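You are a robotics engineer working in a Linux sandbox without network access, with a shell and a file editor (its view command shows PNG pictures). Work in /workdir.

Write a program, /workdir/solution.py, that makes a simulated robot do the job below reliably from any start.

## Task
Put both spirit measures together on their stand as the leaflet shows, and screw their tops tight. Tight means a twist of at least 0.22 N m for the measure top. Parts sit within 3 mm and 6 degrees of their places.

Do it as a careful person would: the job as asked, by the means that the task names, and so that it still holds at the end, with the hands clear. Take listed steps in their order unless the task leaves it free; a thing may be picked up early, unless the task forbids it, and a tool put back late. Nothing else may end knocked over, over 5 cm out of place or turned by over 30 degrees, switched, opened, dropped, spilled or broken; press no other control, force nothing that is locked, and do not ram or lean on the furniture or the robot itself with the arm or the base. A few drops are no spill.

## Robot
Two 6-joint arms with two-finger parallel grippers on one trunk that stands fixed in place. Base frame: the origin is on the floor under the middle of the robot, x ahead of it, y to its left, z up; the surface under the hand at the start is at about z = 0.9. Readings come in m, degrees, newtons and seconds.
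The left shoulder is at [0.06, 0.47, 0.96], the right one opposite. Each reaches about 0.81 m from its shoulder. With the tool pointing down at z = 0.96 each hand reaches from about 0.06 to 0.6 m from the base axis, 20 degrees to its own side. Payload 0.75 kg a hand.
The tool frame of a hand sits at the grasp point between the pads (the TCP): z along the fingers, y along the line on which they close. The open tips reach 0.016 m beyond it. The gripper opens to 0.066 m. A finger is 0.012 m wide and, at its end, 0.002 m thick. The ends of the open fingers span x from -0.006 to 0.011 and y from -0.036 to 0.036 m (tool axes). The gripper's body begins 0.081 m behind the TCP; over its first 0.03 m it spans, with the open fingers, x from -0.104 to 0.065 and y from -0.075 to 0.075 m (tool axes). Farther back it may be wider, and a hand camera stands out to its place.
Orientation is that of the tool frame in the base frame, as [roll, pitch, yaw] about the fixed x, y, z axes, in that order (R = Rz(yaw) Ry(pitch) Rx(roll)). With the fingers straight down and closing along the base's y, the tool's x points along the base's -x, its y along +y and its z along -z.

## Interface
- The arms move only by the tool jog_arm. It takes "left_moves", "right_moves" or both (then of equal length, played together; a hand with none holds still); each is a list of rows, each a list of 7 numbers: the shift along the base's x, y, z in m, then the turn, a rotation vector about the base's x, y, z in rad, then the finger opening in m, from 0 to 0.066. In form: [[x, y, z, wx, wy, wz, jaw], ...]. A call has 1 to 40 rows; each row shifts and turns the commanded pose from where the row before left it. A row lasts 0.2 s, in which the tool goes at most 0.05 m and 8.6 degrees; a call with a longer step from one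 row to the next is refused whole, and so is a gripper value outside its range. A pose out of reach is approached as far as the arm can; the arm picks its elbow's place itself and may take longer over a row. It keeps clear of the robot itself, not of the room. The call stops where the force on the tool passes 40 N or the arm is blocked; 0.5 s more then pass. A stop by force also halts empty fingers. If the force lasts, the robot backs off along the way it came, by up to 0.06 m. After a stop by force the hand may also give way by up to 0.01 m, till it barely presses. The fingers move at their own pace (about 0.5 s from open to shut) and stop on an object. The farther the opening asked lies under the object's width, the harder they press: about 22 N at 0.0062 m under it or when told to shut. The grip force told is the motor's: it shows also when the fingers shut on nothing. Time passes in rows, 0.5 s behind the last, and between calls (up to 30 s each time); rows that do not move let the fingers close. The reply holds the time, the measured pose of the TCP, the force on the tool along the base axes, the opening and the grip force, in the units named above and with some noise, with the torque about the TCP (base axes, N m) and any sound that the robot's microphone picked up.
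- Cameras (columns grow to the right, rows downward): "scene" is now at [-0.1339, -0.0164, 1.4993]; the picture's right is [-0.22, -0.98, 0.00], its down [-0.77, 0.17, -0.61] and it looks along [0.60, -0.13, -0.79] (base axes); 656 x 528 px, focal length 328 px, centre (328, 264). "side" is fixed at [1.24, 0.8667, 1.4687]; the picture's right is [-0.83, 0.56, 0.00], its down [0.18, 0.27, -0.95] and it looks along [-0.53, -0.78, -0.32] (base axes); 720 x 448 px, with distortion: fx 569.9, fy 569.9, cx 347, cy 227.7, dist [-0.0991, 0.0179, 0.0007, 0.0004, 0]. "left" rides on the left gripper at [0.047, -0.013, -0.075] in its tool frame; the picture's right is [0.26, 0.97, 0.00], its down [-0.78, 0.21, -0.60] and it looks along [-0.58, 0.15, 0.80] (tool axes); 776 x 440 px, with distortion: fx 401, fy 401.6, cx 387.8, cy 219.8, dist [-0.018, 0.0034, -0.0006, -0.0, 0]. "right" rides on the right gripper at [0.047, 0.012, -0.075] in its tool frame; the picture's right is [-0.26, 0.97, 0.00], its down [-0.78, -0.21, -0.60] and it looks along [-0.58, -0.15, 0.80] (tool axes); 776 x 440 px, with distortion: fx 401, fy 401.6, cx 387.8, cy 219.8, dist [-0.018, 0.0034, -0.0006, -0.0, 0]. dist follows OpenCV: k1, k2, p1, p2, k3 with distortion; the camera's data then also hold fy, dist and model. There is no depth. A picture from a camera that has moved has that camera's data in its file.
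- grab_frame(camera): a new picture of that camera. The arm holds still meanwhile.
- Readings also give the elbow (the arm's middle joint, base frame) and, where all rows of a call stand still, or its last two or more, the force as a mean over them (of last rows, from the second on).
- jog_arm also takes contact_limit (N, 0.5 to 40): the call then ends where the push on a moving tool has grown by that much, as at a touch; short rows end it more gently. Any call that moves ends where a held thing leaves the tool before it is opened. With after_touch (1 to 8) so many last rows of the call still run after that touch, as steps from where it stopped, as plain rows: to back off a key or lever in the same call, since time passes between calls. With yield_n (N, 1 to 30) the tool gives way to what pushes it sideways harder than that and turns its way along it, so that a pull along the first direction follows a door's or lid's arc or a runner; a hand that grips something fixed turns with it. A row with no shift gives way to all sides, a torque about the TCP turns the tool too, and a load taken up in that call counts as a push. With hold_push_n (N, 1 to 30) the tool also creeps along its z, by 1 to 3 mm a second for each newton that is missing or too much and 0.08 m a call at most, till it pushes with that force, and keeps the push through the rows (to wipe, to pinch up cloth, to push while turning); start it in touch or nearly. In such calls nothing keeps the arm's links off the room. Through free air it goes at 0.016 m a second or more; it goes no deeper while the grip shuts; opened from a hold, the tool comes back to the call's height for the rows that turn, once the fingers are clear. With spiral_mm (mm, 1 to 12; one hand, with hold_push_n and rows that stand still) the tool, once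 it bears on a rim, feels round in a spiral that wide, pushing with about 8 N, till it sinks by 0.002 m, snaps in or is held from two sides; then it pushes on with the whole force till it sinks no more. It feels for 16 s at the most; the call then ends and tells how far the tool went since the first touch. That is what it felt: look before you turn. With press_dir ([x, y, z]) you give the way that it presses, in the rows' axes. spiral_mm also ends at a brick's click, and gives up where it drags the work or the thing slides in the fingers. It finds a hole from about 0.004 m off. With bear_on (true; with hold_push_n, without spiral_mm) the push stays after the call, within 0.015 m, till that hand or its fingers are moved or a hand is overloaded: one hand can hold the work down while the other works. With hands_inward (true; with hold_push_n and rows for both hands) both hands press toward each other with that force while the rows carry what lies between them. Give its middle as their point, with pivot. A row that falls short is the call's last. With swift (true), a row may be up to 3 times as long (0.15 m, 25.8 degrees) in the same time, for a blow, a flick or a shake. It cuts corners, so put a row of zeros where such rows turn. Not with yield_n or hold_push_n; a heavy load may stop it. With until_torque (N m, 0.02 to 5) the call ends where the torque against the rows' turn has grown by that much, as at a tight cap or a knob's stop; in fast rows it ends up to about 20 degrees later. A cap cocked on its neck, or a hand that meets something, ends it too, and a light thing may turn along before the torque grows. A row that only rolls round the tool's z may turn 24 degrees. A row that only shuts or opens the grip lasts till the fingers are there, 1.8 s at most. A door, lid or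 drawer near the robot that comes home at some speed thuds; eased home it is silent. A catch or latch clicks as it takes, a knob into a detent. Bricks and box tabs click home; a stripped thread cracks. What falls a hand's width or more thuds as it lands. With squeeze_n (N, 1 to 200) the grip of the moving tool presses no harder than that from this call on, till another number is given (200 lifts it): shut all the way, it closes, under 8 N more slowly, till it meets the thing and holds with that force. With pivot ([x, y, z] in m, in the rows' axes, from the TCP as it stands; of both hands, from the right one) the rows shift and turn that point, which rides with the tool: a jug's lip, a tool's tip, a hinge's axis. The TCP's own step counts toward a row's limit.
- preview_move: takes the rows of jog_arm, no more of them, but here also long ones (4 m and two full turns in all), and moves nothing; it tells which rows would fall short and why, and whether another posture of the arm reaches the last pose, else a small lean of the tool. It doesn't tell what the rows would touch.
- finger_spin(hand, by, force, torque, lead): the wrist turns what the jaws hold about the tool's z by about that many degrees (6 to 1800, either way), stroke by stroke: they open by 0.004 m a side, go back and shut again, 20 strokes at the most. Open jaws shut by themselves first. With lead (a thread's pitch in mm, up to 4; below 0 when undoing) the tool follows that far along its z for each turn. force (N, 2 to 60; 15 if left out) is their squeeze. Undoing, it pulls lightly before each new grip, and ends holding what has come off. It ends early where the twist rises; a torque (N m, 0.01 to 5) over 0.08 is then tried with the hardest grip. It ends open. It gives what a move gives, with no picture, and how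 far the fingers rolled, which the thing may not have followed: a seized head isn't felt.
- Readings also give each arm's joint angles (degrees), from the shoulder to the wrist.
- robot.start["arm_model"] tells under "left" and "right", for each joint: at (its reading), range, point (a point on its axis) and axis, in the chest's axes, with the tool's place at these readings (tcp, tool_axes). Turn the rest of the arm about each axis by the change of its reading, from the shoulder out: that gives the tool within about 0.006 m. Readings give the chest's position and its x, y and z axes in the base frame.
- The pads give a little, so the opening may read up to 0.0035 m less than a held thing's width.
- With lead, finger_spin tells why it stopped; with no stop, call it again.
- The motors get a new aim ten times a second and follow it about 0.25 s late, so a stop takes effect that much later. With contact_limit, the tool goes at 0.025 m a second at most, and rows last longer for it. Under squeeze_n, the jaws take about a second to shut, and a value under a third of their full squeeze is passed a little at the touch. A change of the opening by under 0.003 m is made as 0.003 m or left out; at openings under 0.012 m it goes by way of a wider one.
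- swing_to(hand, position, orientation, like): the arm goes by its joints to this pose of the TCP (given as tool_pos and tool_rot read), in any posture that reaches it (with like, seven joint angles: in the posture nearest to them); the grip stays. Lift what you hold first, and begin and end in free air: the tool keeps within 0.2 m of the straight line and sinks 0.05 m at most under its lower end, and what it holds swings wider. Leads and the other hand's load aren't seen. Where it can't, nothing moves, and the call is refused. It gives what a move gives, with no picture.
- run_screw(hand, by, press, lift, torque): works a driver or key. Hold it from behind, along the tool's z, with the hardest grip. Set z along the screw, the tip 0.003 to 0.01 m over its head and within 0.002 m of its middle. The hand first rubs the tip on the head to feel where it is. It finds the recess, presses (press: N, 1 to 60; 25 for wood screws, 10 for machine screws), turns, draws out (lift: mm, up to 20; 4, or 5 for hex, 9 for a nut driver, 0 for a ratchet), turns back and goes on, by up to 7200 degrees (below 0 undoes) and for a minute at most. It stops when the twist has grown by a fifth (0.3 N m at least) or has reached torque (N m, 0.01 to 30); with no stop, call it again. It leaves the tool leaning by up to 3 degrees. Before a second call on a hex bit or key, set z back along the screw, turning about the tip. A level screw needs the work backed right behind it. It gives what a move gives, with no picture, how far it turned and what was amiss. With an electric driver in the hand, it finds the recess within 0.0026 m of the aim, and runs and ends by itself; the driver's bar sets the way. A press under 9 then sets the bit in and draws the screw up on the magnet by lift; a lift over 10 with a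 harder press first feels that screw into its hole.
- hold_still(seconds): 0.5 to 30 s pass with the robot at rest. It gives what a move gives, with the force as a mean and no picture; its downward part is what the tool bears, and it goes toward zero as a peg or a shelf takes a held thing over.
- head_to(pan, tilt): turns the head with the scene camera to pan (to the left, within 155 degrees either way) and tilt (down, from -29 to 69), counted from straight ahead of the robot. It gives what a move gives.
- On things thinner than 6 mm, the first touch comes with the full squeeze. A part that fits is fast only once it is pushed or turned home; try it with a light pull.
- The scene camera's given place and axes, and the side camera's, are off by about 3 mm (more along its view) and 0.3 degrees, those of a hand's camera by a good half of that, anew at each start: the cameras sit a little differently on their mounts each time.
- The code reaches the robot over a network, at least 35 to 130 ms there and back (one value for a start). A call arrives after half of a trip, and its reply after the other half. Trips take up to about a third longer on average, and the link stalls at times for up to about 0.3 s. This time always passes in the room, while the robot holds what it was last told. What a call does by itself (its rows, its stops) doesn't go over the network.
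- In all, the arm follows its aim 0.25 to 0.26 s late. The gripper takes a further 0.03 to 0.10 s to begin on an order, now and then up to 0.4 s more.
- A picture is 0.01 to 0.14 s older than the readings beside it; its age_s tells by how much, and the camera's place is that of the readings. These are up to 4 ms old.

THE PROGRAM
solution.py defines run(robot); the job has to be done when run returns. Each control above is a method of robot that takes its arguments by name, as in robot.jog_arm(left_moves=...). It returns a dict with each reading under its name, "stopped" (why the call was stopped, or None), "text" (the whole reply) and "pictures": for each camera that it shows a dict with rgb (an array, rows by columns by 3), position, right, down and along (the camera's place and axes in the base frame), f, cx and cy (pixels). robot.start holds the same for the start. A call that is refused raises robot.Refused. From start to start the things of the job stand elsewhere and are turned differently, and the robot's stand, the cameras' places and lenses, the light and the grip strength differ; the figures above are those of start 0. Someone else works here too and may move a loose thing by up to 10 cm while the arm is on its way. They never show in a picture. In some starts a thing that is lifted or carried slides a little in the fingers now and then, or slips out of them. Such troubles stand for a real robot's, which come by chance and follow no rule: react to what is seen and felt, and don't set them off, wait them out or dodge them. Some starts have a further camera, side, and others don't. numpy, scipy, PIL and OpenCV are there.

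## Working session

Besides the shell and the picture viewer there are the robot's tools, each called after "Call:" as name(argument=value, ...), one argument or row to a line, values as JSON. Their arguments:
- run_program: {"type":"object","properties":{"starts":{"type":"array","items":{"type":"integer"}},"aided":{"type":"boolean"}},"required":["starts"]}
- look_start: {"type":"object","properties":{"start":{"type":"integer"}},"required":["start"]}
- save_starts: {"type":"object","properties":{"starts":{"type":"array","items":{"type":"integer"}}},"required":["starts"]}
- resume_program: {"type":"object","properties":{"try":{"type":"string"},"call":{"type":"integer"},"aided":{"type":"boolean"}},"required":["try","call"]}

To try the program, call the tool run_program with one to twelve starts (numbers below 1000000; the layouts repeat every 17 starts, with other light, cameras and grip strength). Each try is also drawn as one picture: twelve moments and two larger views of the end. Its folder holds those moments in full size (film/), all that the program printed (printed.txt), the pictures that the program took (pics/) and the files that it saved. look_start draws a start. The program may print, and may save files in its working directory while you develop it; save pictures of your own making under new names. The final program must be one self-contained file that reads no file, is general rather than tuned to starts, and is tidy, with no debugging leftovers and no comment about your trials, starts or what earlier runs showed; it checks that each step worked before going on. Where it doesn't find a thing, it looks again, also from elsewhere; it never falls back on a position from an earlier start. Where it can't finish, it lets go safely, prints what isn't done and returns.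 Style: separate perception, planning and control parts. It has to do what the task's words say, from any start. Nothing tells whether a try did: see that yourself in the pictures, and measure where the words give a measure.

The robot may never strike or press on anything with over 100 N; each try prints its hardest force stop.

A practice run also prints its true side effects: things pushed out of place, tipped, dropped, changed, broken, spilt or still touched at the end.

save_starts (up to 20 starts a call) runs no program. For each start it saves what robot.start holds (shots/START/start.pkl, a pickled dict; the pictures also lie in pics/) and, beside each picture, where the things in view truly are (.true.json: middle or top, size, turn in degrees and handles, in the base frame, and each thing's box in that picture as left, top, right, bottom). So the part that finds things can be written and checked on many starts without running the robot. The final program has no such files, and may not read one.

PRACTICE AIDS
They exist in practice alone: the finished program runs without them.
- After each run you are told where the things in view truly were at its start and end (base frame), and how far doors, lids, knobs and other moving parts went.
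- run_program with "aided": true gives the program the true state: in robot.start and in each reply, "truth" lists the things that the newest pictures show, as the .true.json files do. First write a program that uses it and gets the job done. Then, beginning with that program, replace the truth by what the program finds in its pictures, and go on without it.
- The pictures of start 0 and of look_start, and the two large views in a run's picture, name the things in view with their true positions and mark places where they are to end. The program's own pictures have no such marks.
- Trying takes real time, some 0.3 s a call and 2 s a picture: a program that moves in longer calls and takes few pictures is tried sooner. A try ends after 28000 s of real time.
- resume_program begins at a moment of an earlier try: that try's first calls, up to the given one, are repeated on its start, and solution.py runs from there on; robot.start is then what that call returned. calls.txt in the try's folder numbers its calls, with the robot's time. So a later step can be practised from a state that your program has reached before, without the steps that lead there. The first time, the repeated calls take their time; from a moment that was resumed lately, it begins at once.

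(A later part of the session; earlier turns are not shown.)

Call:
run_program(
  starts=[180,181,182,183,184,185,186,187,188,189,190,191],
)

```text
start 180: the program ran to its end; ended at 1386 s after 649 calls; force stops 0; side effects: none; picture: runs/045_start180/film.png
truly, at the start (base frame, m): measure stand middle [0.355, 0.031, 0.976], turned -77.0 degrees; push bar middle [0.482, 0.294, 0.906], turned -100.0 degrees; spring middle [0.264, 0.234, 0.909], turned -69.0 degrees; valve body middle [0.423, -0.3, 0.913], turned 5.0 degrees; seal ring middle [0.459, -0.436, 0.915], turned -112.0 degrees; plunger middle [0.27, 0.003, 0.91], turned 173.0 degrees; short chamber middle [0.442, 0.19, 0.921], turned -86.0 degrees; cork collar middle [0.417, -0.133, 0.91], turned 179.0 degrees; push bar middle [0.453, -0.218, 0.906], turned -120.0 degrees; spring middle [0.441, 0.087, 0.909], turned -126.0 degrees; valve body middle [0.368, -0.202, 0.913], turned 142.0 degrees; seal ring middle [0.431, -0.506, 0.915], turned -112.0 degrees; plunger middle [0.447, 0.004, 0.91], turned -166.0 degrees; tall chamber middle [0.431, -0.361, 0.934], turned -100.0 degrees; cork collar middle [0.29, -0.277, 0.91], turned 74.0 degrees; measure top middle [0.323, -0.44, 0.918], turned -114.0 degrees
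truly, at the end (base frame, m): measure stand middle [0.33, -0.122, 0.976], turned -90.0 degrees; push bar middle [0.331, -0.07, 0.928], turned -93.0 degrees; spring middle [0.331, -0.173, 0.943], turned -98.0 degrees; valve body middle [0.33, -0.173, 0.966], turned -24.0 degrees; seal ring middle [0.33, -0.069, 0.969], turned -140.0 degrees; plunger middle [0.33, -0.07, 0.989], turned 180.0 degrees; short chamber middle [0.33, -0.069, 0.993], turned -120.0 degrees; cork collar middle [0.33, -0.173, 1.063], turned -173.0 degrees; push bar middle [0.33, -0.173, 0.928], turned -90.0 degrees; spring middle [0.331, -0.07, 0.943], turned -136.0 degrees; valve body middle [0.33, -0.069, 0.966], turned 144.0 degrees; seal ring middle [0.331, -0.173, 0.969], turned -134.0 degrees; plunger middle [0.33, -0.173, 0.989], turned -168.0 degrees; tall chamber middle [0.33, -0.173, 1.006], turned -70.0 degrees; cork collar middle [0.33, -0.07, 1.037], turned 92.0 degrees; measure top middle [0.33, -0.07, 1.032], turned -78.0 degrees
Both measures are put together and their tops are tight.

start 181: the program ran to its end; ended at 1267 s after 664 calls; force stops 0; side effects: none; picture: runs/045_start181/film.png
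truly, at the start (base frame, m): measure stand middle [0.458, -0.013, 0.976], turned -90.0 degrees; push bar middle [0.312, -0.203, 0.906], turned -72.0 degrees; spring middle [0.362, 0.177, 0.909], turned -21.0 degrees; valve body middle [0.39, -0.296, 0.913], turned 150.0 degrees; seal ring middle [0.516, -0.458, 0.915], turned -107.0 degrees; plunger middle [0.32, 0.025, 0.91], turned -49.0 degrees; short chamber middle [0.418, 0.168, 0.921], turned 91.0 degrees; cork collar middle [0.344, -0.386, 0.91], turned -113.0 degrees; push bar middle [0.304, -0.061, 0.906], turned -127.0 degrees; spring middle [0.368, -0.114, 0.909], turned 135.0 degrees; valve body middle [0.418, -0.594, 0.913], turned -130.0 degrees; seal ring middle [0.495, -0.529, 0.915], turned -107.0 degrees; plunger middle [0.405, 0.283, 0.91], turned -117.0 degrees; tall chamber middle [0.473, -0.358, 0.934], turned -1.0 degrees; cork collar middle [0.55, -0.595, 0.91], turned 110.0 degrees; measure top middle [0.467, -0.202, 0.918], turned -151.0 degrees
truly, at the end (base frame, m): measure stand middle [0.47, -0.258, 0.976], turned -88.0 degrees; push bar middle [0.472, -0.311, 0.928], turned -88.0 degrees; spring middle [0.471, -0.311, 0.943], turned -75.0 degrees; valve body middle [0.472, -0.311, 0.966], turned 114.0 degrees; seal ring middle [0.467, -0.206, 0.969], turned -146.0 degrees; plunger middle [0.468, -0.207, 0.989], turned -79.0 degrees; short chamber middle [0.467, -0.206, 0.993], turned 45.0 degrees; cork collar middle [0.468, -0.207, 1.037], turned -112.0 degrees; push bar middle [0.468, -0.206, 0.928], turned -90.0 degrees; spring middle [0.467, -0.207, 0.943], turned 105.0 degrees; valve body middle [0.467, -0.206, 0.966], turned -63.0 degrees; seal ring middle [0.471, -0.31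, 0.969], turned -158.0 degrees; plunger middle [0.472, -0.31, 0.989], turned 173.0 degrees; tall chamber middle [0.471, -0.311, 1.006], turned 4.0 degrees; cork collar middle [0.472, -0.31, 1.063], turned 163.0 degrees; measure top middle [0.468, -0.206, 1.032], turned 135.0 degrees
Both measures are put together and their tops are tight.

start 182: the program ran to its end; ended at 1369 s after 664 calls; force stops 0; side effects: none; picture: runs/045_start182/film.png
truly, at the start (base frame, m): measure stand middle [0.415, 0.073, 0.976], turned -92.0 degrees; push bar middle [0.265, 0.103, 0.906], turned -99.0 degrees; spring middle [0.346, 0.193, 0.909], turned -82.0 degrees; valve body middle [0.297, -0.326, 0.913], turned -64.0 degrees; seal ring middle [0.469, -0.362, 0.915], turned -71.0 degrees; plunger middle [0.319, 0.107, 0.91], turned -125.0 degrees; short chamber middle [0.397, 0.394, 0.921], turned 114.0 degrees; cork collar middle [0.319, -0.15, 0.91], turned -45.0 degrees; push bar middle [0.45, -0.223, 0.906], turned 124.0 degrees; spring middle [0.523, 0.306, 0.909], turned 29.0 degrees; valve body middle [0.383, -0.35, 0.913], turned -29.0 degrees; seal ring middle [0.493, -0.433, 0.915], turned -71.0 degrees; plunger middle [0.418, 0.208, 0.91], turned 22.0 degrees; tall chamber middle [0.397, -0.086, 0.934], turned -61.0 degrees; cork collar middle [0.323, -0.481, 0.91], turned 119.0 degrees; measure top middle [0.301, -0.039, 0.918], turned 172.0 degrees
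truly, at the end (base frame, m): measure stand middle [0.358, -0.158, 0.976], turned -104.0 degrees; push bar middle [0.371, -0.108, 0.928], turned -107.0 degrees; spring middle [0.371, -0.108, 0.943], turned -56.0 degrees; valve body middle [0.37, -0.108, 0.966], turned -47.0 degrees; seal ring middle [0.37, -0.107, 0.969], turned -131.0 degrees; plunger middle [0.37, -0.108, 0.989], turned -130.0 degrees; short chamber middle [0.37, -0.108, 0.993], turned 49.0 degrees; cork collar middle [0.346, -0.209, 1.063], turned -29.0 degrees; push bar middle [0.346, -0.209, 0.928], turned 78.0 degrees; spring middle [0.346, -0.21, 0.943], turned 16.0 degrees; valve body middle [0.346, -0.209, 0.966], turned -8.0 degrees; seal ring middle [0.346, -0.209, 0.969], turned 42.0 degrees; plunger middle [0.346, -0.209, 0.989], turned 37.0 degrees; tall chamber middle [0.347, -0.209, 1.006], turned -71.0 degrees; cork collar middle [0.37, -0.108, 1.037], turned 170.0 degrees; measure top middle [0.346, -0.209, 1.058], turned 4.0 degrees
Both measures are put together and their tops are tight.

start 183: the program ran to its end; ended at 1515 s after 770 calls; force stops 0; side effects: none; picture: runs/045_start183/film.png
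truly, at the start (base frame, m): measure stand middle [0.41, 0.093, 0.976], turned -88.0 degrees; push bar middle [0.267, 0.081, 0.906], turned -77.0 degrees; spring middle [0.27, 0.244, 0.909], turned -117.0 degrees; valve body middle [0.375, -0.044, 0.913], turned 88.0 degrees; seal ring middle [0.446, -0.381, 0.915], turned -100.0 degrees; plunger middle [0.342, 0.235, 0.91], turned 43.0 degrees; short chamber middle [0.28, -0.03, 0.921], turned 61.0 degrees; cork collar middle [0.329, -0.441, 0.91], turned -92.0 degrees; push bar middle [0.426, -0.231, 0.906], turned 19.0 degrees; spring middle [0.451, 0.246, 0.909], turned -80.0 degrees; valve body middle [0.449, -0.563, 0.913], turned 34.0 degrees; seal ring middle [0.432, -0.455, 0.915], turned -100.0 degrees; plunger middle [0.336, 0.158, 0.91], turned -8.0 degrees; tall chamber middle [0.416, -0.125, 0.934], turned 34.0 degrees; cork collar middle [0.506, -0.411, 0.91], turned -167.0 degrees; measure top middle [0.332, -0.348, 0.918], turned 35.0 degrees
truly, at the end (base frame, m): measure stand middle [0.4, -0.185, 0.976], turned -89.0 degrees; push bar middle [0.399, -0.133, 0.928], turned -89.0 degrees; spring middle [0.402, -0.237, 0.943], turned -138.0 degrees; valve body middle [0.4, -0.134, 0.966], turned 63.0 degrees; seal ring middle [0.4, -0.133, 0.969], turned -137.0 degrees; plunger middle [0.402, -0.237, 0.989], turned -11.0 degrees; short chamber middle [0.4, -0.134, 0.993], turned 44.0 degrees; cork collar middle [0.401, -0.237, 1.063], turned -67.0 degrees; push bar middle [0.402, -0.237, 0.928], turned 92.0 degrees; spring middle [0.4, -0.133, 0.943], turned -97.0 degrees; valve body middle [0.402, -0.237, 0.966], turned 97.0 degrees; seal ring middle [0.402, -0.237, 0.969], turned -147.0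 degrees; plunger middle [0.4, -0.134, 0.989], turned -29.0 degrees; tall chamber middle [0.402, -0.237, 1.006], turned 17.0 degrees; cork collar middle [0.399, -0.134, 1.037], turned -134.0 degrees; measure top middle [0.401, -0.237, 1.058], turned -32.0 degrees
Both measures are put together and their tops are tight.

start 184: the program ran to its end; ended at 1263 s after 617 calls; force stops 0; side effects: none; picture: runs/045_start184/film.png
truly, at the start (base frame, m): measure stand middle [0.399, 0.004, 0.976], turned -91.0 degrees; push bar middle [0.321, -0.201, 0.906], turned -127.0 degrees; spring middle [0.378, 0.166, 0.909], turned -145.0 degrees; valve body middle [0.427, -0.17, 0.913], turned 131.0 degrees; seal ring middle [0.42, -0.46, 0.915], turned -77.0 degrees; plunger middle [0.306, 0.27, 0.91], turned -141.0 degrees; short chamber middle [0.382, 0.235, 0.921], turned -170.0 degrees; cork collar middle [0.388, -0.623, 0.91], turned 71.0 degrees; push bar middle [0.297, 0.055, 0.906], turned -30.0 degrees; spring middle [0.281, 0.176, 0.909], turned -139.0 degrees; valve body middle [0.323, -0.346, 0.913], turned -8.0 degrees; seal ring middle [0.437, -0.533, 0.915], turned -77.0 degrees; plunger middle [0.422, 0.161, 0.91], turned 4.0 degrees; tall chamber middle [0.343, -0.48, 0.934], turned 161.0 degrees; cork collar middle [0.267, -0.493, 0.91], turned 9.0 degrees; measure top middle [0.408, -0.269, 0.918], turned 139.0 degrees
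truly, at the end (base frame, m): measure stand middle [0.349, -0.133, 0.976], turned -101.0 degrees; push bar middle [0.339, -0.184, 0.928], turned -101.0 degrees; spring middle [0.339, -0.184, 0.943], turned -162.0 degrees; valve body middle [0.339, -0.184, 0.966], turned 114.0 degrees; seal ring middle [0.339, -0.184, 0.969], turned 40.0 degrees; plunger middle [0.359, -0.083, 0.989], turned -162.0 degrees; short chamber middle [0.359, -0.082, 0.993], turned 169.0 degrees; cork collar middle [0.339, -0.184, 1.063], turned 154.0 degrees; push bar middle [0.359, -0.082, 0.928], turned -104.0 degrees; spring middle [0.36, -0.083, 0.943], turned -134.0 degrees; valve body middle [0.359, -0.082, 0.966], turned 22.0 degrees; seal ring middle [0.359, -0.082, 0.969], turned 58.0 degrees; plunger middle [0.339, -0.184, 0.989], turned -44.0 degrees; tall chamber middle [0.339, -0.184, 1.006], turned -157.0 degrees; cork collar middle [0.359, -0.082, 1.037], turned 68.0 degrees; measure top middle [0.339, -0.184, 1.058], turned 135.0 degrees
Both measures are put together and their tops are tight.

start 185: the program ran to its end; ended at 1500 s after 783 calls; force stops 0; side effects: none; picture: runs/045_start185/film.png
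truly, at the start (base frame, m): measure stand middle [0.452, 0.132, 0.976], turned 77.0 degrees; push bar middle [0.365, -0.101, 0.906], turned -131.0 degrees; spring middle [0.494, 0.351, 0.909], turned -4.0 degrees; valve body middle [0.43, -0.188, 0.913], turned -94.0 degrees; seal ring middle [0.513, -0.371, 0.915], turned -106.0 degrees; plunger middle [0.308, 0.249, 0.91], turned 88.0 degrees; short chamber middle [0.41, 0.279, 0.921], turned -151.0 degrees; cork collar middle [0.339, -0.226, 0.91], turned -21.0 degrees; push bar middle [0.329, 0.158, 0.906], turned 106.0 degrees; spring middle [0.529, 0.303, 0.909], turned 42.0 degrees; valve body middle [0.44, -0.09, 0.913], turned 178.0 degrees; seal ring middle [0.493, -0.443, 0.915], turned -106.0 degrees; plunger middle [0.429, -0.033, 0.91], turned 93.0 degrees; tall chamber middle [0.507, -0.187, 0.934], turned 125.0 degrees; cork collar middle [0.458, -0.305, 0.91], turned 115.0 degrees; measure top middle [0.35, -0.3, 0.918], turned -178.0 degrees
truly, at the end (base frame, m): measure stand middle [0.39, -0.206, 0.976], turned 83.0 degrees; push bar middle [0.384, -0.258, 0.928], turned -96.0 degrees; spring middle [0.397, -0.155, 0.943], turned -63.0 degrees; valve body middle [0.397, -0.155, 0.966], turned 170.0 degrees; seal ring middle [0.383, -0.257, 0.969], turned -150.0 degrees; plunger middle [0.397, -0.155, 0.989], turned 98.0 degrees; short chamber middle [0.383, -0.257, 0.993], turned 165.0 degrees; cork collar middle [0.384, -0.258, 1.037], turned -13.0 degrees; push bar middle [0.397, -0.154, 0.928], turned 85.0 degrees; spring middle [0.383, -0.258, 0.943], turned -38.0 degrees; valve body middle [0.384, -0.258, 0.966], turned 175.0 degrees; seal ring middle [0.397, -0.155, 0.969],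 turned -137.0 degrees; plunger middle [0.384, -0.258, 0.989], turned 72.0 degrees; tall chamber middle [0.396, -0.154, 1.006], turned 136.0 degrees; cork collar middle [0.397, -0.155, 1.063], turned 78.0 degrees; measure top middle [0.397, -0.155, 1.058], turned 177.0 degrees
Both measures are put together and their tops are tight.

start 186: the program ran to its end; ended at 1274 s after 638 calls; force stops 0; side effects: none; picture: runs/045_start186/film.png
truly, at the start (base frame, m): measure stand middle [0.378, -0.004, 0.976], turned -95.0 degrees; push bar middle [0.39, 0.159, 0.906], turned -150.0 degrees; spring middle [0.301, -0.091, 0.909], turned -141.0 degrees; valve body middle [0.468, -0.177, 0.913], turned -174.0 degrees; seal ring middle [0.408, -0.371, 0.915], turned -81.0 degrees; plunger middle [0.354, 0.221, 0.91], turned -151.0 degrees; short chamber middle [0.349, 0.358, 0.921], turned -116.0 degrees; cork collar middle [0.387, -0.571, 0.91], turned -113.0 degrees; push bar middle [0.377, -0.253, 0.906], turned 145.0 degrees; spring middle [0.3, 0.044, 0.909], turned -107.0 degrees; valve body middle [0.304, -0.462, 0.913], turned -67.0 degrees; seal ring middle [0.419, -0.445, 0.915], turned -81.0 degrees; plunger middle [0.34, 0.281, 0.91], turned -170.0 degrees; tall chamber middle [0.359, -0.182, 0.934], turned 87.0 degrees; cork collar middle [0.283, -0.227, 0.91], turned -107.0 degrees; measure top middle [0.289, -0.546, 0.918], turned -135.0 degrees
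truly, at the end (base frame, m): measure stand middle [0.371, -0.156, 0.976], turned -91.0 degrees; push bar middle [0.372, -0.104, 0.928], turned -93.0 degrees; spring middle [0.372, -0.104, 0.943], turned -132.0 degrees; valve body middle [0.369, -0.208, 0.966], turned -154.0 degrees; seal ring middle [0.372, -0.104, 0.969], turned -131.0 degrees; plunger middle [0.372, -0.104, 0.989], turned 173.0 degrees; short chamber middle [0.373, -0.104, 0.993], turned -172.0 degrees; cork collar middle [0.372, -0.104, 1.037], turned -31.0 degrees; push bar middle [0.37, -0.208, 0.928], turned -91.0 degrees; spring middle [0.37, -0.208, 0.943], turned -132.0 degrees; valve body middle [0.372, -0.104, 0.966], turned -23.0 degrees; seal ring middle [0.369, -0.208, 0.969], turned 40.0 degrees; plunger middle [0.369, -0.208, 0.989], turned 142.0 degrees; tall chamber middle [0.37, -0.207, 1.006], turned 84.0 degrees; cork collar middle [0.369, -0.208, 1.063], turned -110.0 degrees; measure top middle [0.369, -0.208, 1.058], turned -92.0 degrees
Both measures are put together and their tops are tight.

start 187: the program ran to its end; ended at 1190 s after 604 calls; force stops 0; side effects: none; picture: runs/045_start187/film.png
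truly, at the start (base frame, m): measure stand middle [0.395, -0.03, 0.976], turned -90.0 degrees; push bar middle [0.273, -0.088, 0.906], turned 91.0 degrees; spring middle [0.292, 0.034, 0.909], turned -45.0 degrees; valve body middle [0.406, -0.276, 0.913], turned 10.0 degrees; seal ring middle [0.446, -0.445, 0.915], turned -83.0 degrees; plunger middle [0.331, -0.056, 0.91], turned -19.0 degrees; short chamber middle [0.373, 0.24, 0.921], turned -84.0 degrees; cork collar middle [0.421, -0.34, 0.91], turned 56.0 degrees; push bar middle [0.295, 0.147, 0.906], turned 103.0 degrees; spring middle [0.458, -0.049, 0.909], turned 164.0 degrees; valve body middle [0.299, -0.445, 0.913], turned 28.0 degrees; seal ring middle [0.455, -0.52, 0.915], turned -83.0 degrees; plunger middle [0.375, 0.136, 0.91], turned 156.0 degrees; tall chamber middle [0.318, -0.314, 0.934], turned -174.0 degrees; cork collar middle [0.373, -0.537, 0.91], turned 13.0 degrees; measure top middle [0.321, -0.196, 0.918], turned 18.0 degrees
truly, at the end (base frame, m): measure stand middle [0.35, -0.136, 0.976], turned -102.0 degrees; push bar middle [0.339, -0.187, 0.928], turned 80.0 degrees; spring middle [0.361, -0.085, 0.943], turned -56.0 degrees; valve body middle [0.361, -0.086, 0.966], turned 31.0 degrees; seal ring middle [0.339, -0.187, 0.969], turned 44.0 degrees; plunger middle [0.361, -0.086, 0.989], turned -12.0 degrees; short chamber middle [0.361, -0.086, 0.993], turned -111.0 degrees; cork collar middle [0.361, -0.086, 1.037], turned 88.0 degrees; push bar middle [0.361, -0.085, 0.928], turned 77.0 degrees; spring middle [0.339, -0.187, 0.943], turned 131.0 degrees; valve body middle [0.339, -0.187, 0.966], turned 66.0 degrees; seal ring middle [0.361, -0.086, 0.969], turned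 51.0 degrees; plunger middle [0.339, -0.187, 0.989], turned 119.0 degrees; tall chamber middle [0.339, -0.187, 1.006], turned -176.0 degrees; cork collar middle [0.339, -0.187, 1.063], turned 83.0 degrees; measure top middle [0.361, -0.085, 1.032], turned 36.0 degrees
Both measures are put together and their tops are tight.

start 188: the program ran to its end; ended at 1552 s after 760 calls; force stops 0; side effects: none; picture: runs/045_start188/film.png
truly, at the start (base frame, m): measure stand middle [0.408, 0.075, 0.976], turned -93.0 degrees; push bar middle [0.471, -0.092, 0.906], turned 142.0 degrees; spring middle [0.324, 0.171, 0.909], turned 9.0 degrees; valve body middle [0.511, -0.578, 0.913], turned 144.0 degrees; seal ring middle [0.516, -0.387, 0.915], turned -88.0 degrees; plunger middle [0.5, 0.266, 0.91], turned 158.0 degrees; short chamber middle [0.493, 0.209, 0.921], turned -34.0 degrees; cork collar middle [0.386, -0.159, 0.91], turned 99.0 degrees; push bar middle [0.311, 0.063, 0.906], turned -72.0 degrees; spring middle [0.347, 0.317, 0.909], turned 36.0 degrees; valve body middle [0.336, -0.431, 0.913], turned -58.0 degrees; seal ring middle [0.519, -0.462, 0.915], turned -88.0 degrees; plunger middle [0.423, 0.347, 0.91], turned 165.0 degrees; tall chamber middle [0.415, -0.325, 0.934], turned -42.0 degrees; cork collar middle [0.383, -0.233, 0.91], turned 25.0 degrees; measure top middle [0.333, -0.351, 0.918], turned -49.0 degrees
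truly, at the end (base frame, m): measure stand middle [0.363, -0.163, 0.976], turned -90.0 degrees; push bar middle [0.362, -0.214, 0.928], turned 92.0 degrees; spring middle [0.363, -0.111, 0.943], turned -29.0 degrees; valve body middle [0.362, -0.215, 0.966], turned -126.0 degrees; seal ring middle [0.363, -0.111, 0.969], turned -134.0 degrees; plunger middle [0.363, -0.111, 0.989], turned 173.0 degrees; short chamber middle [0.363, -0.111, 0.993], turned -57.0 degrees; cork collar middle [0.363, -0.11, 1.037], turned 49.0 degrees; push bar middle [0.363, -0.11, 0.928], turned -92.0 degrees; spring middle [0.363, -0.215, 0.943], turned 3.0 degrees; valve body middle [0.363, -0.111, 0.966], turned -24.0 degrees; seal ring middle [0.362, -0.215, 0.969], turned 39.0 degrees; plunger middle [0.362, -0.215, 0.989], turned -176.0 degrees; tall chamber middle [0.362, -0.215, 1.006], turned -23.0 degrees; cork collar middle [0.362, -0.215, 1.063], turned 4.0 degrees; measure top middle [0.363, -0.111, 1.032], turned -39.0 degrees
Both measures are put together and their tops are tight.

start 189: the program ran to its end; ended at 1257 s after 608 calls; force stops 0; side effects: none; picture: runs/045_start189/film.png
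truly, at the start (base frame, m): measure stand middle [0.395, -0.045, 0.976], turned -91.0 degrees; push bar middle [0.283, 0.136, 0.906], turned -87.0 degrees; spring middle [0.272, 0.224, 0.909], turned -25.0 degrees; valve body middle [0.289, -0.119, 0.913], turned 124.0 degrees; seal ring middle [0.392, -0.407, 0.915], turned -98.0 degrees; plunger middle [0.415, 0.317, 0.91], turned 98.0 degrees; short chamber middle [0.364, 0.113, 0.921], turned 38.0 degrees; cork collar middle [0.476, -0.492, 0.91], turned 11.0 degrees; push bar middle [0.346, 0.231, 0.906], turned 144.0 degrees; spring middle [0.31, 0.038, 0.909], turned -104.0 degrees; valve body middle [0.333, -0.215, 0.913], turned 150.0 degrees; seal ring middle [0.381, -0.482, 0.915], turned -98.0 degrees; plunger middle [0.415, 0.402, 0.91], turned 81.0 degrees; tall chamber middle [0.451, -0.306, 0.934], turned -97.0 degrees; cork collar middle [0.275, -0.239, 0.91], turned 97.0 degrees; measure top middle [0.297, -0.344, 0.918], turned 135.0 degrees
truly, at the end (base frame, m): measure stand middle [0.389, -0.167, 0.976], turned -90.0 degrees; push bar middle [0.389, -0.115, 0.928], turned -90.0 degrees; spring middle [0.389, -0.218, 0.943], turned -34.0 degrees; valve body middle [0.389, -0.219, 0.966], turned 106.0 degrees; seal ring middle [0.39, -0.115, 0.969], turned -133.0 degrees; plunger middle [0.389, -0.115, 0.989], turned 43.0 degrees; short chamber middle [0.39, -0.115, 0.993], turned 7.0 degrees; cork collar middle [0.39, -0.115, 1.037], turned 62.0 degrees; push bar middle [0.39, -0.219, 0.928], turned 92.0 degrees; spring middle [0.39, -0.115, 0.943], turned -121.0 degrees; valve body middle [0.39, -0.115, 0.966], turned 156.0 degrees; seal ring middle [0.39, -0.219, 0.969], turned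 -142.0 degrees; plunger middle [0.389, -0.219, 0.989], turned 5.0 degrees; tall chamber middle [0.389, -0.219, 1.006], turned -82.0 degrees; cork collar middle [0.389, -0.219, 1.063], turned 86.0 degrees; measure top middle [0.389, -0.115, 1.032], turned 80.0 degrees
Both measures are put together and their tops are tight.

start 190: the program ran to its end; ended at 453 s after 242 calls; force stops 0; side effects: none; picture: runs/045_start190/film.png
truly, at the start (base frame, m): measure stand middle [0.56, 0.067, 0.976], turned -82.0 degrees; push bar middle [0.577, 0.421, 0.906], turned 13.0 degrees; spring middle [0.478, 0.063, 0.909], turned -160.0 degrees; valve body middle [0.636, -0.435, 0.913], turned -163.0 degrees; seal ring middle [0.537, -0.32, 0.915], turned -103.0 degrees; plunger middle [0.425, -0.079, 0.91], turned 97.0 degrees; short chamber middle [0.496, 0.212, 0.921], turned 78.0 degrees; cork collar middle [0.441, -0.168, 0.91], turned -172.0 degrees; push bar middle [0.428, 0.118, 0.906], turned -77.0 degrees; spring middle [0.479, 0.12, 0.909], turned 3.0 degrees; valve body middle [0.434, -0.23, 0.913], turned 3.0 degrees; seal ring middle [0.519, -0.393, 0.915], turned -103.0 degrees; plunger middle [0.523, 0.303, 0.91], turned -34.0 degrees; tall chamber middle [0.599, -0.174, 0.934], turned 106.0 degrees; cork collar middle [0.424, -0.371, 0.91], turned 165.0 degrees; measure top middle [0.492, -0.474, 0.918], turned -101.0 degrees
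truly, at the end (base frame, m): measure stand middle [0.56, 0.067, 0.976], turned -82.0 degrees; push bar middle [0.577, 0.421, 0.906], turned 13.0 degrees; spring middle [0.478, 0.063, 0.909], turned -160.0 degrees; valve body middle [0.636, -0.435, 0.913], turned -163.0 degrees; seal ring middle [0.537, -0.32, 0.915], turned -103.0 degrees; plunger middle [0.425, -0.079, 0.91], turned 97.0 degrees; short chamber middle [0.496, 0.212, 0.921], turned 78.0 degrees; cork collar middle [0.455, -0.421, 0.91], turned 150.0 degrees; push bar middle [0.553, 0.118, 0.928], turned -84.0 degrees; spring middle [0.479, 0.12, 0.909], turned 3.0 degrees; valve body middle [0.598, -0.38, 0.913], turned -23.0 degrees; seal ring middle [0.519, -0.393, 0.915], turned -103.0 degrees; plunger middle [0.523, 0.303, 0.91], turned -34.0 degrees; tall chamber middle [0.599, -0.174, 0.934], turned 106.0 degrees; cork collar middle [0.548, -0.449, 0.91], turned 118.0 degrees; measure top middle [0.492, -0.474, 0.918], turned -101.0 degrees
Cannot finish: the stand cannot be brought within reach
Not done: push bar on the 50 ml rod, spring on the 25 ml rod, spring on the 50 ml rod, valve body on the 25 ml rod, valve body on the 50 ml rod, seal ring on the 25 ml rod, seal ring on the 50 ml rod, plunger on the 25 ml rod, plunger on the 50 ml rod, short chamber on the 25 ml rod, tall chamber on the 50 ml rod, measure top on the 25 ml rod, measure top on the 50 ml rod, cork collar on the 25 ml rod, cork collar on the 50 ml rod

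start 191: the program ran to its end; ended at 1334 s after 639 calls; force stops 0; side effects: none; picture: runs/045_start191/film.png
truly, at the start (base frame, m): measure stand middle [0.393, 0.022, 0.976], turned 101.0 degrees; push bar middle [0.29, -0.003, 0.906], turned 107.0 degrees; spring middle [0.302, 0.281, 0.909], turned 26.0 degrees; valve body middle [0.288, -0.38, 0.913], turned 178.0 degrees; seal ring middle [0.469, -0.411, 0.915], turned -76.0 degrees; plunger middle [0.267, 0.135, 0.91], turned -117.0 degrees; short chamber middle [0.385, 0.299, 0.921], turned 102.0 degrees; cork collar middle [0.353, -0.513, 0.91], turned 37.0 degrees; push bar middle [0.327, -0.261, 0.906], turned 132.0 degrees; spring middle [0.327, 0.226, 0.909], turned -13.0 degrees; valve body middle [0.438, -0.179, 0.913], turned 65.0 degrees; seal ring middle [0.486, -0.484, 0.915], turned -76.0 degrees; plunger middle [0.326, 0.165, 0.91], turned -125.0 degrees; tall chamber middle [0.357, -0.15, 0.934], turned 163.0 degrees; cork collar middle [0.251, -0.483, 0.91], turned 35.0 degrees; measure top middle [0.499, -0.572, 0.918], turned -51.0 degrees
truly, at the end (base frame, m): measure stand middle [0.346, -0.164, 0.976], turned 90.0 degrees; push bar middle [0.346, -0.112, 0.928], turned 89.0 degrees; spring middle [0.346, -0.112, 0.943], turned -41.0 degrees; valve body middle [0.346, -0.113, 0.966], turned -152.0 degrees; seal ring middle [0.346, -0.113, 0.969], turned 52.0 degrees; plunger middle [0.346, -0.216, 0.989], turned -146.0 degrees; short chamber middle [0.346, -0.217, 0.993], turned 41.0 degrees; cork collar middle [0.346, -0.112, 1.063], turned 89.0 degrees; push bar middle [0.346, -0.216, 0.928], turned -90.0 degrees; spring middle [0.346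, -0.215, 0.943], turned -62.0 degrees; valve body middle [0.346, -0.216, 0.966], turned 69.0 degrees; seal ring middle [0.346, -0.217, 0.969], turned 40.0 degrees; plunger middle [0.346, -0.112, 0.989], turned -154.0 degrees; tall chamber middle [0.346, -0.112, 1.006], turned 94.0 degrees; cork collar middle [0.346, -0.216, 1.037], turned 79.0 degrees; measure top middle [0.346, -0.112, 1.058], turned -110.0 degrees
Both measures are put together and their tops are tight.
```

```bash
cd /workdir; cut -c1-170 runs/045_start190/log.txt | grep -v "held\|reach\|rim\|let go" | head -120; grep -h "!!" runs/045_*/log.txt | cut -c12-70 | sort | uniq -c | sort -rn | head -20
```

```text
  33    64   discover 14 15 doubt [('plunger', array([418.7, -77.6]))]
  33    64   discover 14 [] doubt [('plunger', array([420.6, -78.8]))]
  35    99   discover 1 [] doubt [('plunger', array([420.1, -79. ]))]
  35    99   cups [array([701.2, 448.6]), array([ 697.6, -155.2])]
  35    99 ?? search plunger
  38   113   discover 1 [] doubt []
  40   115   discover 1 [] doubt []
  43   122   discover 1 [] doubt []
  46   127   discover 1 [] doubt []
  48   130   discover 1 ['plunger'] doubt []
  48   130    found after 5 [(array([521.6, 302.7,   0. ]), [1.0, 0.0]), (array([420.2, -77.4,   0. ]), [1.0, 0.0])]
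  48   130 survey 16 [555.8  65.8 277. ] cpu 72
  48   130 == push bar 25 ml
  48   130 pick push bar left [424. 118.] [ 2.8 35. ]
  50   134   see 1.01 (0.41) (0.30) [-2.3  2.  -0. ] 
  52   137   see 0.96 (0.22) (0.31) [-0.2  0.4  0.3] 
  59   147   stand 2mm sup 0.68 share 0.39 off 2.0 yaw -0.4
  77   184   stand 2mm sup 0.77 share 0.94 off 1.0 yaw 0.0
  77   184   seat 1.14 [-0.2 -0.4 -0.4  0.7  1.  -0.9] []
  77   184 == bring
  77   184 pick cork collar right [ 434.8 -167.7] [ 0. 10.]
  80   195   see 1.02 [ 0.1 -0.8 -0.9] 
  82   197   see 0.94 [ 0.2 -0.2 -0.4] 
  95   218   down [ 447.4 -421.8]
  95   218 pick measure top right [ 558.2 -100.9] [-15.1  35. ]
  97   224   see 0.95 (0.52) [-0.1 -0.2  0.1] 
  99   226   see 0.84 (0.41) [ 0.5  0.1 -0.5] 
 118   252   down [ 592.3 -260.3]
 118   252 pick cork collar right [ 416.  -372.2] [ 0. 10.]
 120   256   see 0.99 [ 0.2  0.1 -0.4] 
 122   259   see 0.94 [0.1 0.1 0. ] 
 134   277   down [ 539.7 -450.9]
 134   277 pick tall chamber right [ 593.2 -175.5] [ 0. 30.]
 136   283   see 0.89 (0.71) [-0.6 -1.   0.7] 
 138   285   see 1.19 (0.00) [-0.7 -0.4  1.1] []
 138   285 !! Setback pick_up the part is not where it was
 138   285   draw back
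 140   288 ?? search tall chamber
 142   291   discover 1 ['tall chamber'] doubt []
 142   291    found after 1 [(array([ 593.2, -176.1,   -0. ]), [1.0, 0.0])]
 142   291 pick valve body right [ 426.3 -230.1] [ 0. 10.]
 144   295   see 0.95 (0.60) [-0.2 -0.8  0.2] 
 146   297   see 0.90 (0.69) [-0.1 -0.5  0.3] 
 162   321   down [ 590.3 -381.4]
 162   321 pick tall chamber right [ 593.2 -176.1] [ 0. 30.]
 164   325   see 0.89 (0.76) [-0.6 -0.   0.8] 
 166   327   see 1.09 (0.00) [-0.8  0.1  0.7] []
 166   327 !! Setback pick_up the part is not where it was
 166   327   draw back
 168   330 ?? search tall chamber
 170   333   discover 1 ['tall chamber'] doubt []
 170   333    found after 1 [(array([ 593.1, -175.9,   -0. ]), [1.0, 0.0])]
 170   333 pick tall chamber right [ 593.1 -175.9] [15.1 35. ]
 172   337   see 1.04 (0.65) [-0.3 -0.6  0.7] 
 174   339   see 1.26 (0.00) [-0.9  0.2  0.6] []
 174   339 !! Setback pick_up the part is not where it was
 174   339   draw back
 176   342 ?? search tall chamber
 178   346   discover 1 ['tall chamber'] doubt []
 178   346    found after 1 [(array([ 593.2, -175.8,    0. ]), [1.0, 0.0])]
 178   346 pick tall chamber right [ 593.2 -175.8] [ 0. 30.]
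 180   351   see 0.88 (0.76) [-0.6 -0.7  0.3] 
 182   353   see 1.16 (0.00) [-0.7 -0.1  1. ] []
 182   353 !! Setback pick_up the part is not where it was
 182   353   draw back
 184   356 ?? search tall chamber
 186   360   discover 1 ['tall chamber'] doubt []
 186   360    found after 1 [(array([ 593.4, -174.9,   -0. ]), [1.0, 0.0])]
 186   360 pick tall chamber right [ 593.4 -174.9] [ 0. 30.]
 188   364   see 0.86 (0.72) [-0.6 -1.5  0.3] 
 190   367   see 1.16 (0.02) [-0.9 -0.   0.9] []
 190   367 !! Setback pick_up the part is not where it was
 190   367   draw back
 192   370 ?? search tall chamber
 194   373   discover 1 ['tall chamber'] doubt []
 194   373    found after 1 [(array([ 593.6, -175.6,   -0. ]), [1.0, 0.0])]
 194   373 pick tall chamber right [ 593.6 -175.6] [-15.1  30. ]
 196   377   see 0.93 (0.79) [-0.9 -0.7  0.6] 
 198   379   see 1.09 (0.00) [-1.1 -0.   1. ] []
 198   379 !! Setback pick_up the part is not where it was
 198   379   draw back
 200   383 ?? search tall chamber
 202   386   discover 1 ['tall chamber'] doubt []
 202   386    found after 1 [(array([ 592.9, -176. ,   -0. ]), [1.0, 0.0])]
 202   386 pick tall chamber right [ 592.9 -176. ] [ 0. 30.]
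 204   390   see 0.87 (0.75) [-0.2 -0.3  0.3] 
 206   392   see 1.17 (0.00) [-0.6  0.3  1. ] []
 206   392 !! Setback pick_up the part is not where it was
 206   392   draw back
 208   395 ?? search tall chamber
 210   398   discover 1 ['tall chamber'] doubt []
 210   398    found after 1 [(array([ 593.2, -175.9,   -0. ]), [1.0, 0.0])]
 210   398 pick tall chamber right [ 593.2 -175.9] [-15.1  30. ]
 212   403   see 0.98 (0.78) [-0.9 -0.2  0.8] 
 214   405   see 1.14 (0.00) [-1.1  0.1  1.2] []
 214   405 !! Setback pick_up the part is not where it was
 214   405   draw back
 216   408 ?? search tall chamber
 218   411   discover 1 ['tall chamber'] doubt []
 218   411    found after 1 [(array([ 593. , -175.6,   -0. ]), [1.0, 0.0])]
 218   411 pick tall chamber right [ 593.  -175.6] [ 0. 30.]
 220   416   see 0.89 (0.77) [-0.5 -0.6  0.7] 
 222   418   see 1.18 (0.00) [-0.9  0.   1. ] []
 222   418 !! Setback pick_up the part is not where it was
 222   418   draw back
 224   421 ?? search tall chamber
 226   425   discover 1 ['tall chamber'] doubt []
 226   425    found after 1 [(array([ 593.1, -175.1,   -0. ]), [1.0, 0.0])]
 226   425 pick tall chamber right [ 593.1 -175.1] [45.2 35. ]
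 228   429   see 1.04 (0.63) [-0.5  0.4  0.5] 
 230   431   see 1.28 (0.00) [-0.2 -0.2  1. ] []
 230   431 !! Setback pick_up the part is not where it was
 230   431   draw back
 233   435 ?? search tall chamber
 235   438   discover 1 ['tall chamber'] doubt []
 235   438    found after 1 [(array([ 592.9, -176. ,   -0. ]), [1.0, 0.0])]
 235   438 pick tall chamber right [ 592.9 -176. ] [-15.1  30. ]
 237   443   see 0.91 (0.77) [-0.  -0.5  0.1] 
 239   445   see 1.07 (0.00) [-0.8  0.5  0.9] []
 239   445 !! Setback pick_up the part is not where it was
     16 !! Setback pick_up the part is not where it was
     11 !! close missed
      4 !! Setback pick_up something has been moved near the hand
      3 !! Setback pick_up the fingers have missed the part
      1 !! tamp
      1 !! straighten left [-48.3  10. ]
      1 !! stop stopped in row 2 (right hand): the held thing left 
      1 !! stop stopped in row 1 (right hand): the held thing left 
      1 !! review: moved near [528.6 306. ]
      1 !! review: moved near [404.9 -81.2]
      1 !! review: moved near [312.   69.3]
      1 !! review: moved near [ 319.9 -313.7]
      1 !! Stuck bring_stand the stand cannot be brought within rea
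      1 !! Setback put_on the part could not be put on as it was he
```

```bash
cd /workdir; D=runs/045_start190; python tools/mont.py $D/o0136_see.jpg $D/o0138_see.jpg $D/o0174_see.jpg $D/o0230_see.jpg -c 2 -s 0.8 -r; sed -n 55,150p src/c_vision.py; for s in 180 181 182 183 184 185 186 187 188 189 191; do grep -H -B3 -A1 "!!" runs/045_start$s/log.txt | grep "!!\|pick \|see " | cut -c15-135; done
```

```text
        axes = np.array([picture["right"], picture["down"], picture["along"]], float).T
        self.told = pose(picture["position"], Rotation.from_matrix(axes).as_matrix())
        self.focal = np.array([picture["f"], picture.get("fy", picture["f"])])
        self.centre = np.array([picture["cx"], picture["cy"]]) - 0.5
        self.distortion = np.array(picture.get("dist", np.zeros(5)), float)
        self.size = self.picture.size
        self.blockers = []      # (shape, its frame): what may stand in front of other things

    def behind(self, shape, frame):
        other = copy.copy(self)
        other.blockers = self.blockers + [(shape, frame)]
        return other

    def unblocked(self):
        other = copy.copy(self)
        other.blockers = []
        return other

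    def project(self, points):
        depth = np.maximum(points[..., 2], 0.005)
        x, y = np.clip(points[..., 0] / depth, -2, 2), np.clip(points[..., 1] / depth, -2, 2)
        square, (k1, k2, p1, p2, _) = x * x + y * y, self.distortion
        gain = 1 + square * (k1 + square * k2)
        bent = np.stack([x * gain + 2 * p1 * x * y + p2 * (square + 2 * x * x),
                         y * gain + 2 * p2 * x * y + p1 * (square + 2 * y * y)], -1)
        return bent * self.focal + self.centre

    def shows(self, points, margin=3):
        pixels = self.project(points)
        free = ((pixels > margin) & (pixels < self.size - 1 - margin)).all(1)
        for shape, frame in self.blockers:
            back = inverse(frame)
            free &= ~hidden(shape, apply(back, points), back[:3, 3])
        return free

    def outline(self, shape, frame, spacing=3.0):
        """The visible edge points of a shape, their normals in the picture, and the share in view."""
        eye = inverse(frame)[:3, 3]
        step = spacing * max(frame[2, 3], 0.05) / self.focal[0]
        points, tangents = map(np.vstack, zip(*(solid.edges(eye, step) for solid in shape)))
        front = ~hidden(shape, points, eye)
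        free = front & self.shows(apply(frame, points))
        points, tangents = points[free], tangents[free]
        along = self.project(apply(frame, points + 1e-4 * tangents)) - self.project(apply(frame, points))
        normals = along[:, ::-1] * (-1, 1) / (length(along)[:, None] + 1e-12)
        return points, normals, free.sum() / max(front.sum(), 1)

    def tones_at(self, pixels):
        return cv2.remap(self.picture.tones(), pixels.astype(np.float32), None, cv2.INTER_LINEAR,
                         borderMode=cv2.BORDER_REPLICATE)

    def tints_at(self, points):
        return self.picture.tints()[self.at(points)]

    def nearest_edges(self, pixels, normals, reach):
        """How far along each normal the likeliest edge lies, and how clear it is (0 to 1)."""
        offsets = np.arange(-reach - 1, reach + 1.01, 0.5)
        line = pixels[:, None] + offsets[:, None] * normals[:, None]
        sideways = (normals[:, ::-1] * (1, -1))[:, None]
        profile = sum(self.tones_at(line + k * sideways) for k in (-1, 0, 1)) / 3
        slope = np.sqrt(((profile[:, 2:] - profile[:, :-2]) ** 2).mean(-1))
        before, here, after, offsets = slope[:, :-2], slope[:, 1:-1], slope[:, 2:], offsets[2:-2]
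        peak = (here >= before) & (here >= after) & (here > 1.8)
        merit = peak * np.sqrt(np.minimum(here, 20)) * np.exp(-0.5 * (offsets / (0.6 * reach)) ** 2)
        best = np.arange(len(pixels)), merit.argmax(1)
        bend = np.minimum(before[best] - 2 * here[best] + after[best], -1e-6)
        found = merit[best] > 0
        return (found * (offsets[best[1]] + 0.25 * (before[best] - after[best]) / bend),
                found * np.minimum(here[best] / 8, 1))

    def at(self, points):
        """Row and column of the pixels that show the points."""
        column, row = np.moveaxis(np.clip(self.project(points) + 0.5, 0, self.size - 1).astype(int), -1, 0)
        return row, column

    def scores(self, shape, frame, steps, slack=2, count=90):
        """How well the outline of a shape meets edges, for each of many small nudges of it."""
        points, normals, share = self.outline(shape, frame)
        if share < 0.2 or len(points) < 8:
            return np.zeros(len(steps))
        some = np.linspace(0, len(points) - 1, min(count, len(points))).astype(int)
        bins = np.round(np.arctan2(normals[some, 1], normals[some, 0]) * DIRECTIONS / np.pi).astype(int)
        arms = points[some] @ frame[:3, :3].T
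        spins = np.stack([np.cross(axis, arms) for axis in np.eye(3)]).reshape(3, -1)
        seen = frame[:3, 3] + arms + steps[:, None, :3] + (steps[:, 3:] @ spins).reshape(len(steps), -1, 3)
        return self.picture.responses(slack)[(bins % DIRECTIONS, *self.at(seen))].mean(1)


@dataclass
class Fit:
    frame: np.ndarray           # of the thing, in the camera's axes
    evidence: np.ndarray        # six equations [A | b] that a nudge of this frame should meet
    support: float              # share of the visible outline that lies on edges
    share: float                # share of the outline that is in view


180/log.txt- 252   535   see 0.95 (0.52) [0.9 0.2 0.6] 
180/log.txt- 254   538   see 0.93 (0.58) [-0.6 -0.1  0.7] 
180/log.txt: 258   545 !! close missed
180/log.txt: 428   887 !! Setback put_on the part could not be put on as it was held
181/log.txt- 371   680 pick plunger left [401.9 284.7] [ 0. 35.]
181/log.txt- 374   689   see 0.99 (0.66) [ 0.1  0.3 -0.1] 
181/log.txt- 376   691   see 0.00 (0.00) [-0.  0. -0.] []
181/log.txt: 376   691 !! Setback pick_up the part is not where it was
182/log.txt-  87   192 pick tall chamber right [404.9 -81.2] [ 0. 10.]
182/log.txt:  89   197 !! review: moved near [404.9 -81.2]
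182/log.txt:  89   197 !! Setback pick_up something has been moved near the hand
182/log.txt- 311   637   see 0.99 [-1.2 -0.1  1.1] 
182/log.txt- 313   639   see 0.95 [-1.1  0.2  0.9] 
182/log.txt: 318   647 !! close missed
182/log.txt: 324   656 !! close missed
182/log.txt: 324   656 !! Setback pick_up the fingers have missed the part
182/log.txt- 379   758   see 0.96 (0.52) [ 0.1  0.  -0.7] 
182/log.txt- 381   760   see 0.83 (0.46) [-0.3 -0.4 -0.1] 
182/log.txt: 384   766 !! stop stopped in row 1 (right hand): the held thing left the tool; the commanded pose is now the
183/log.txt: 108   261 !! straighten left [-48.3  10. ]
183/log.txt- 118   281 pick tall chamber right [ 422.4 -125. ] [ 0. 10.]
183/log.txt- 121   292   see 0.09 (0.15) [-6.2 -3.2 -0.7] []
183/log.txt: 121   292 !! Setback pick_up the part is not where it was
183/log.txt- 413   824   see 1.05 [-0.2  0.3  0.2] 
183/log.txt- 415   826   see 0.95 [-0.2 -0.1  0.4] 
183/log.txt: 419   832 !! stop stopped in row 2 (right hand): the held thing left the tool; the commanded pose is now the
185/log.txt- 104   222   see 0.96 (0.63) [-0.3 -0.1  0.7] 
185/log.txt- 106   224   see 0.93 (0.68) [-0.1 -0.1  0.9] 
185/log.txt: 112   233 !! close missed
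185/log.txt- 327   617 pick spring left [528.6 306. ] [ 0. 30.]
185/log.txt: 330   626 !! review: moved near [528.6 306. ]
185/log.txt: 330   626 !! Setback pick_up something has been moved near the hand
185/log.txt- 405   765   see 0.61 (0.66) [-3.2 -1.8  0.8] 
185/log.txt- 407   771   see 0.90 (0.60) [1.7 1.6 1.5] 
185/log.txt: 412   778 !! close missed
185/log.txt- 431   815   see 1.04 [-1.5  0.6  0.9] 
185/log.txt- 433   817   see 0.93 [-1.3  0.3  1.2] 
185/log.txt: 439   825 !! close missed
185/log.txt- 609  1127 pick measure top right [ 398.6 -430.6] [0. 0.]
185/log.txt- 611  1132   see 0.11 (0.10) [ 9.5 -2.3  1.4] []
185/log.txt: 611  1132 !! Setback pick_up the part is not where it was
186/log.txt-  36   102 pick push bar left [387.8 160.6] [-70.5  20. ]
186/log.txt-  38   115   see 1.01 (0.21) (0.20) [0.9 1.8 1. ] 
186/log.txt-  40   118   see 0.05 (0.04) (0.05) [-6.   5.4 -0.3] []
186/log.txt:  40   118 !! Setback pick_up the part is not where it was
187/log.txt- 385   725 pick tall chamber right [ 319.9 -313.7] [ 0. 10.]
187/log.txt: 388   735 !! review: moved near [ 319.9 -313.7]
187/log.txt: 388   735 !! Setback pick_up something has been moved near the hand
188/log.txt-  35   101 pick push bar left [311.9  69.3] [ 4.4 20. ]
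188/log.txt-  38   116   see 1.00 (0.27) (0.26) [-0.6  0.6  0.9] 
188/log.txt:  40   119 !! review: moved near [312.   69.3]
188/log.txt:  40   119 !! Setback pick_up something has been moved near the hand
188/log.txt- 308   649   see 0.95 (0.60) [-0.2  0.5  1.3] 
188/log.txt- 310   651   see 0.89 (0.49) [-1.   0.9  1.8] 
188/log.txt: 315   659 !! close missed
188/log.txt: 323   669 !! close missed
188/log.txt: 323   669 !! Setback pick_up the fingers have missed the part
188/log.txt- 327   676   see 0.96 (0.56) [-5.2 -7.   0.4] 
188/log.txt- 329   679   see 0.84 (0.34) [-1.8  1.   1.8] 
188/log.txt: 333   686 !! close missed
188/log.txt: 346   701 !! close missed
188/log.txt: 346   701 !! Setback pick_up the fingers have missed the part
188/log.txt- 350   708   see 0.92 (0.58) [ 1.6 -0.1  1.3] 
188/log.txt- 352   711   see 0.89 (0.38) [0.6 0.  2. ] 
188/log.txt: 356   717 !! close missed
188/log.txt: 406   816 !! tamp
191/log.txt-  37   103 pick push bar left [292.5  -3.7] [ 9. 30.]
191/log.txt-  40   120   see 1.01 (0.29) (0.29) [-1.   1.   1.1] 
191/log.txt-  42   122   see 0.05 (0.07) (0.10) [-7.4 -2.4 -0.4] []
191/log.txt:  42   122 !! Setback pick_up the part is not where it was
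```

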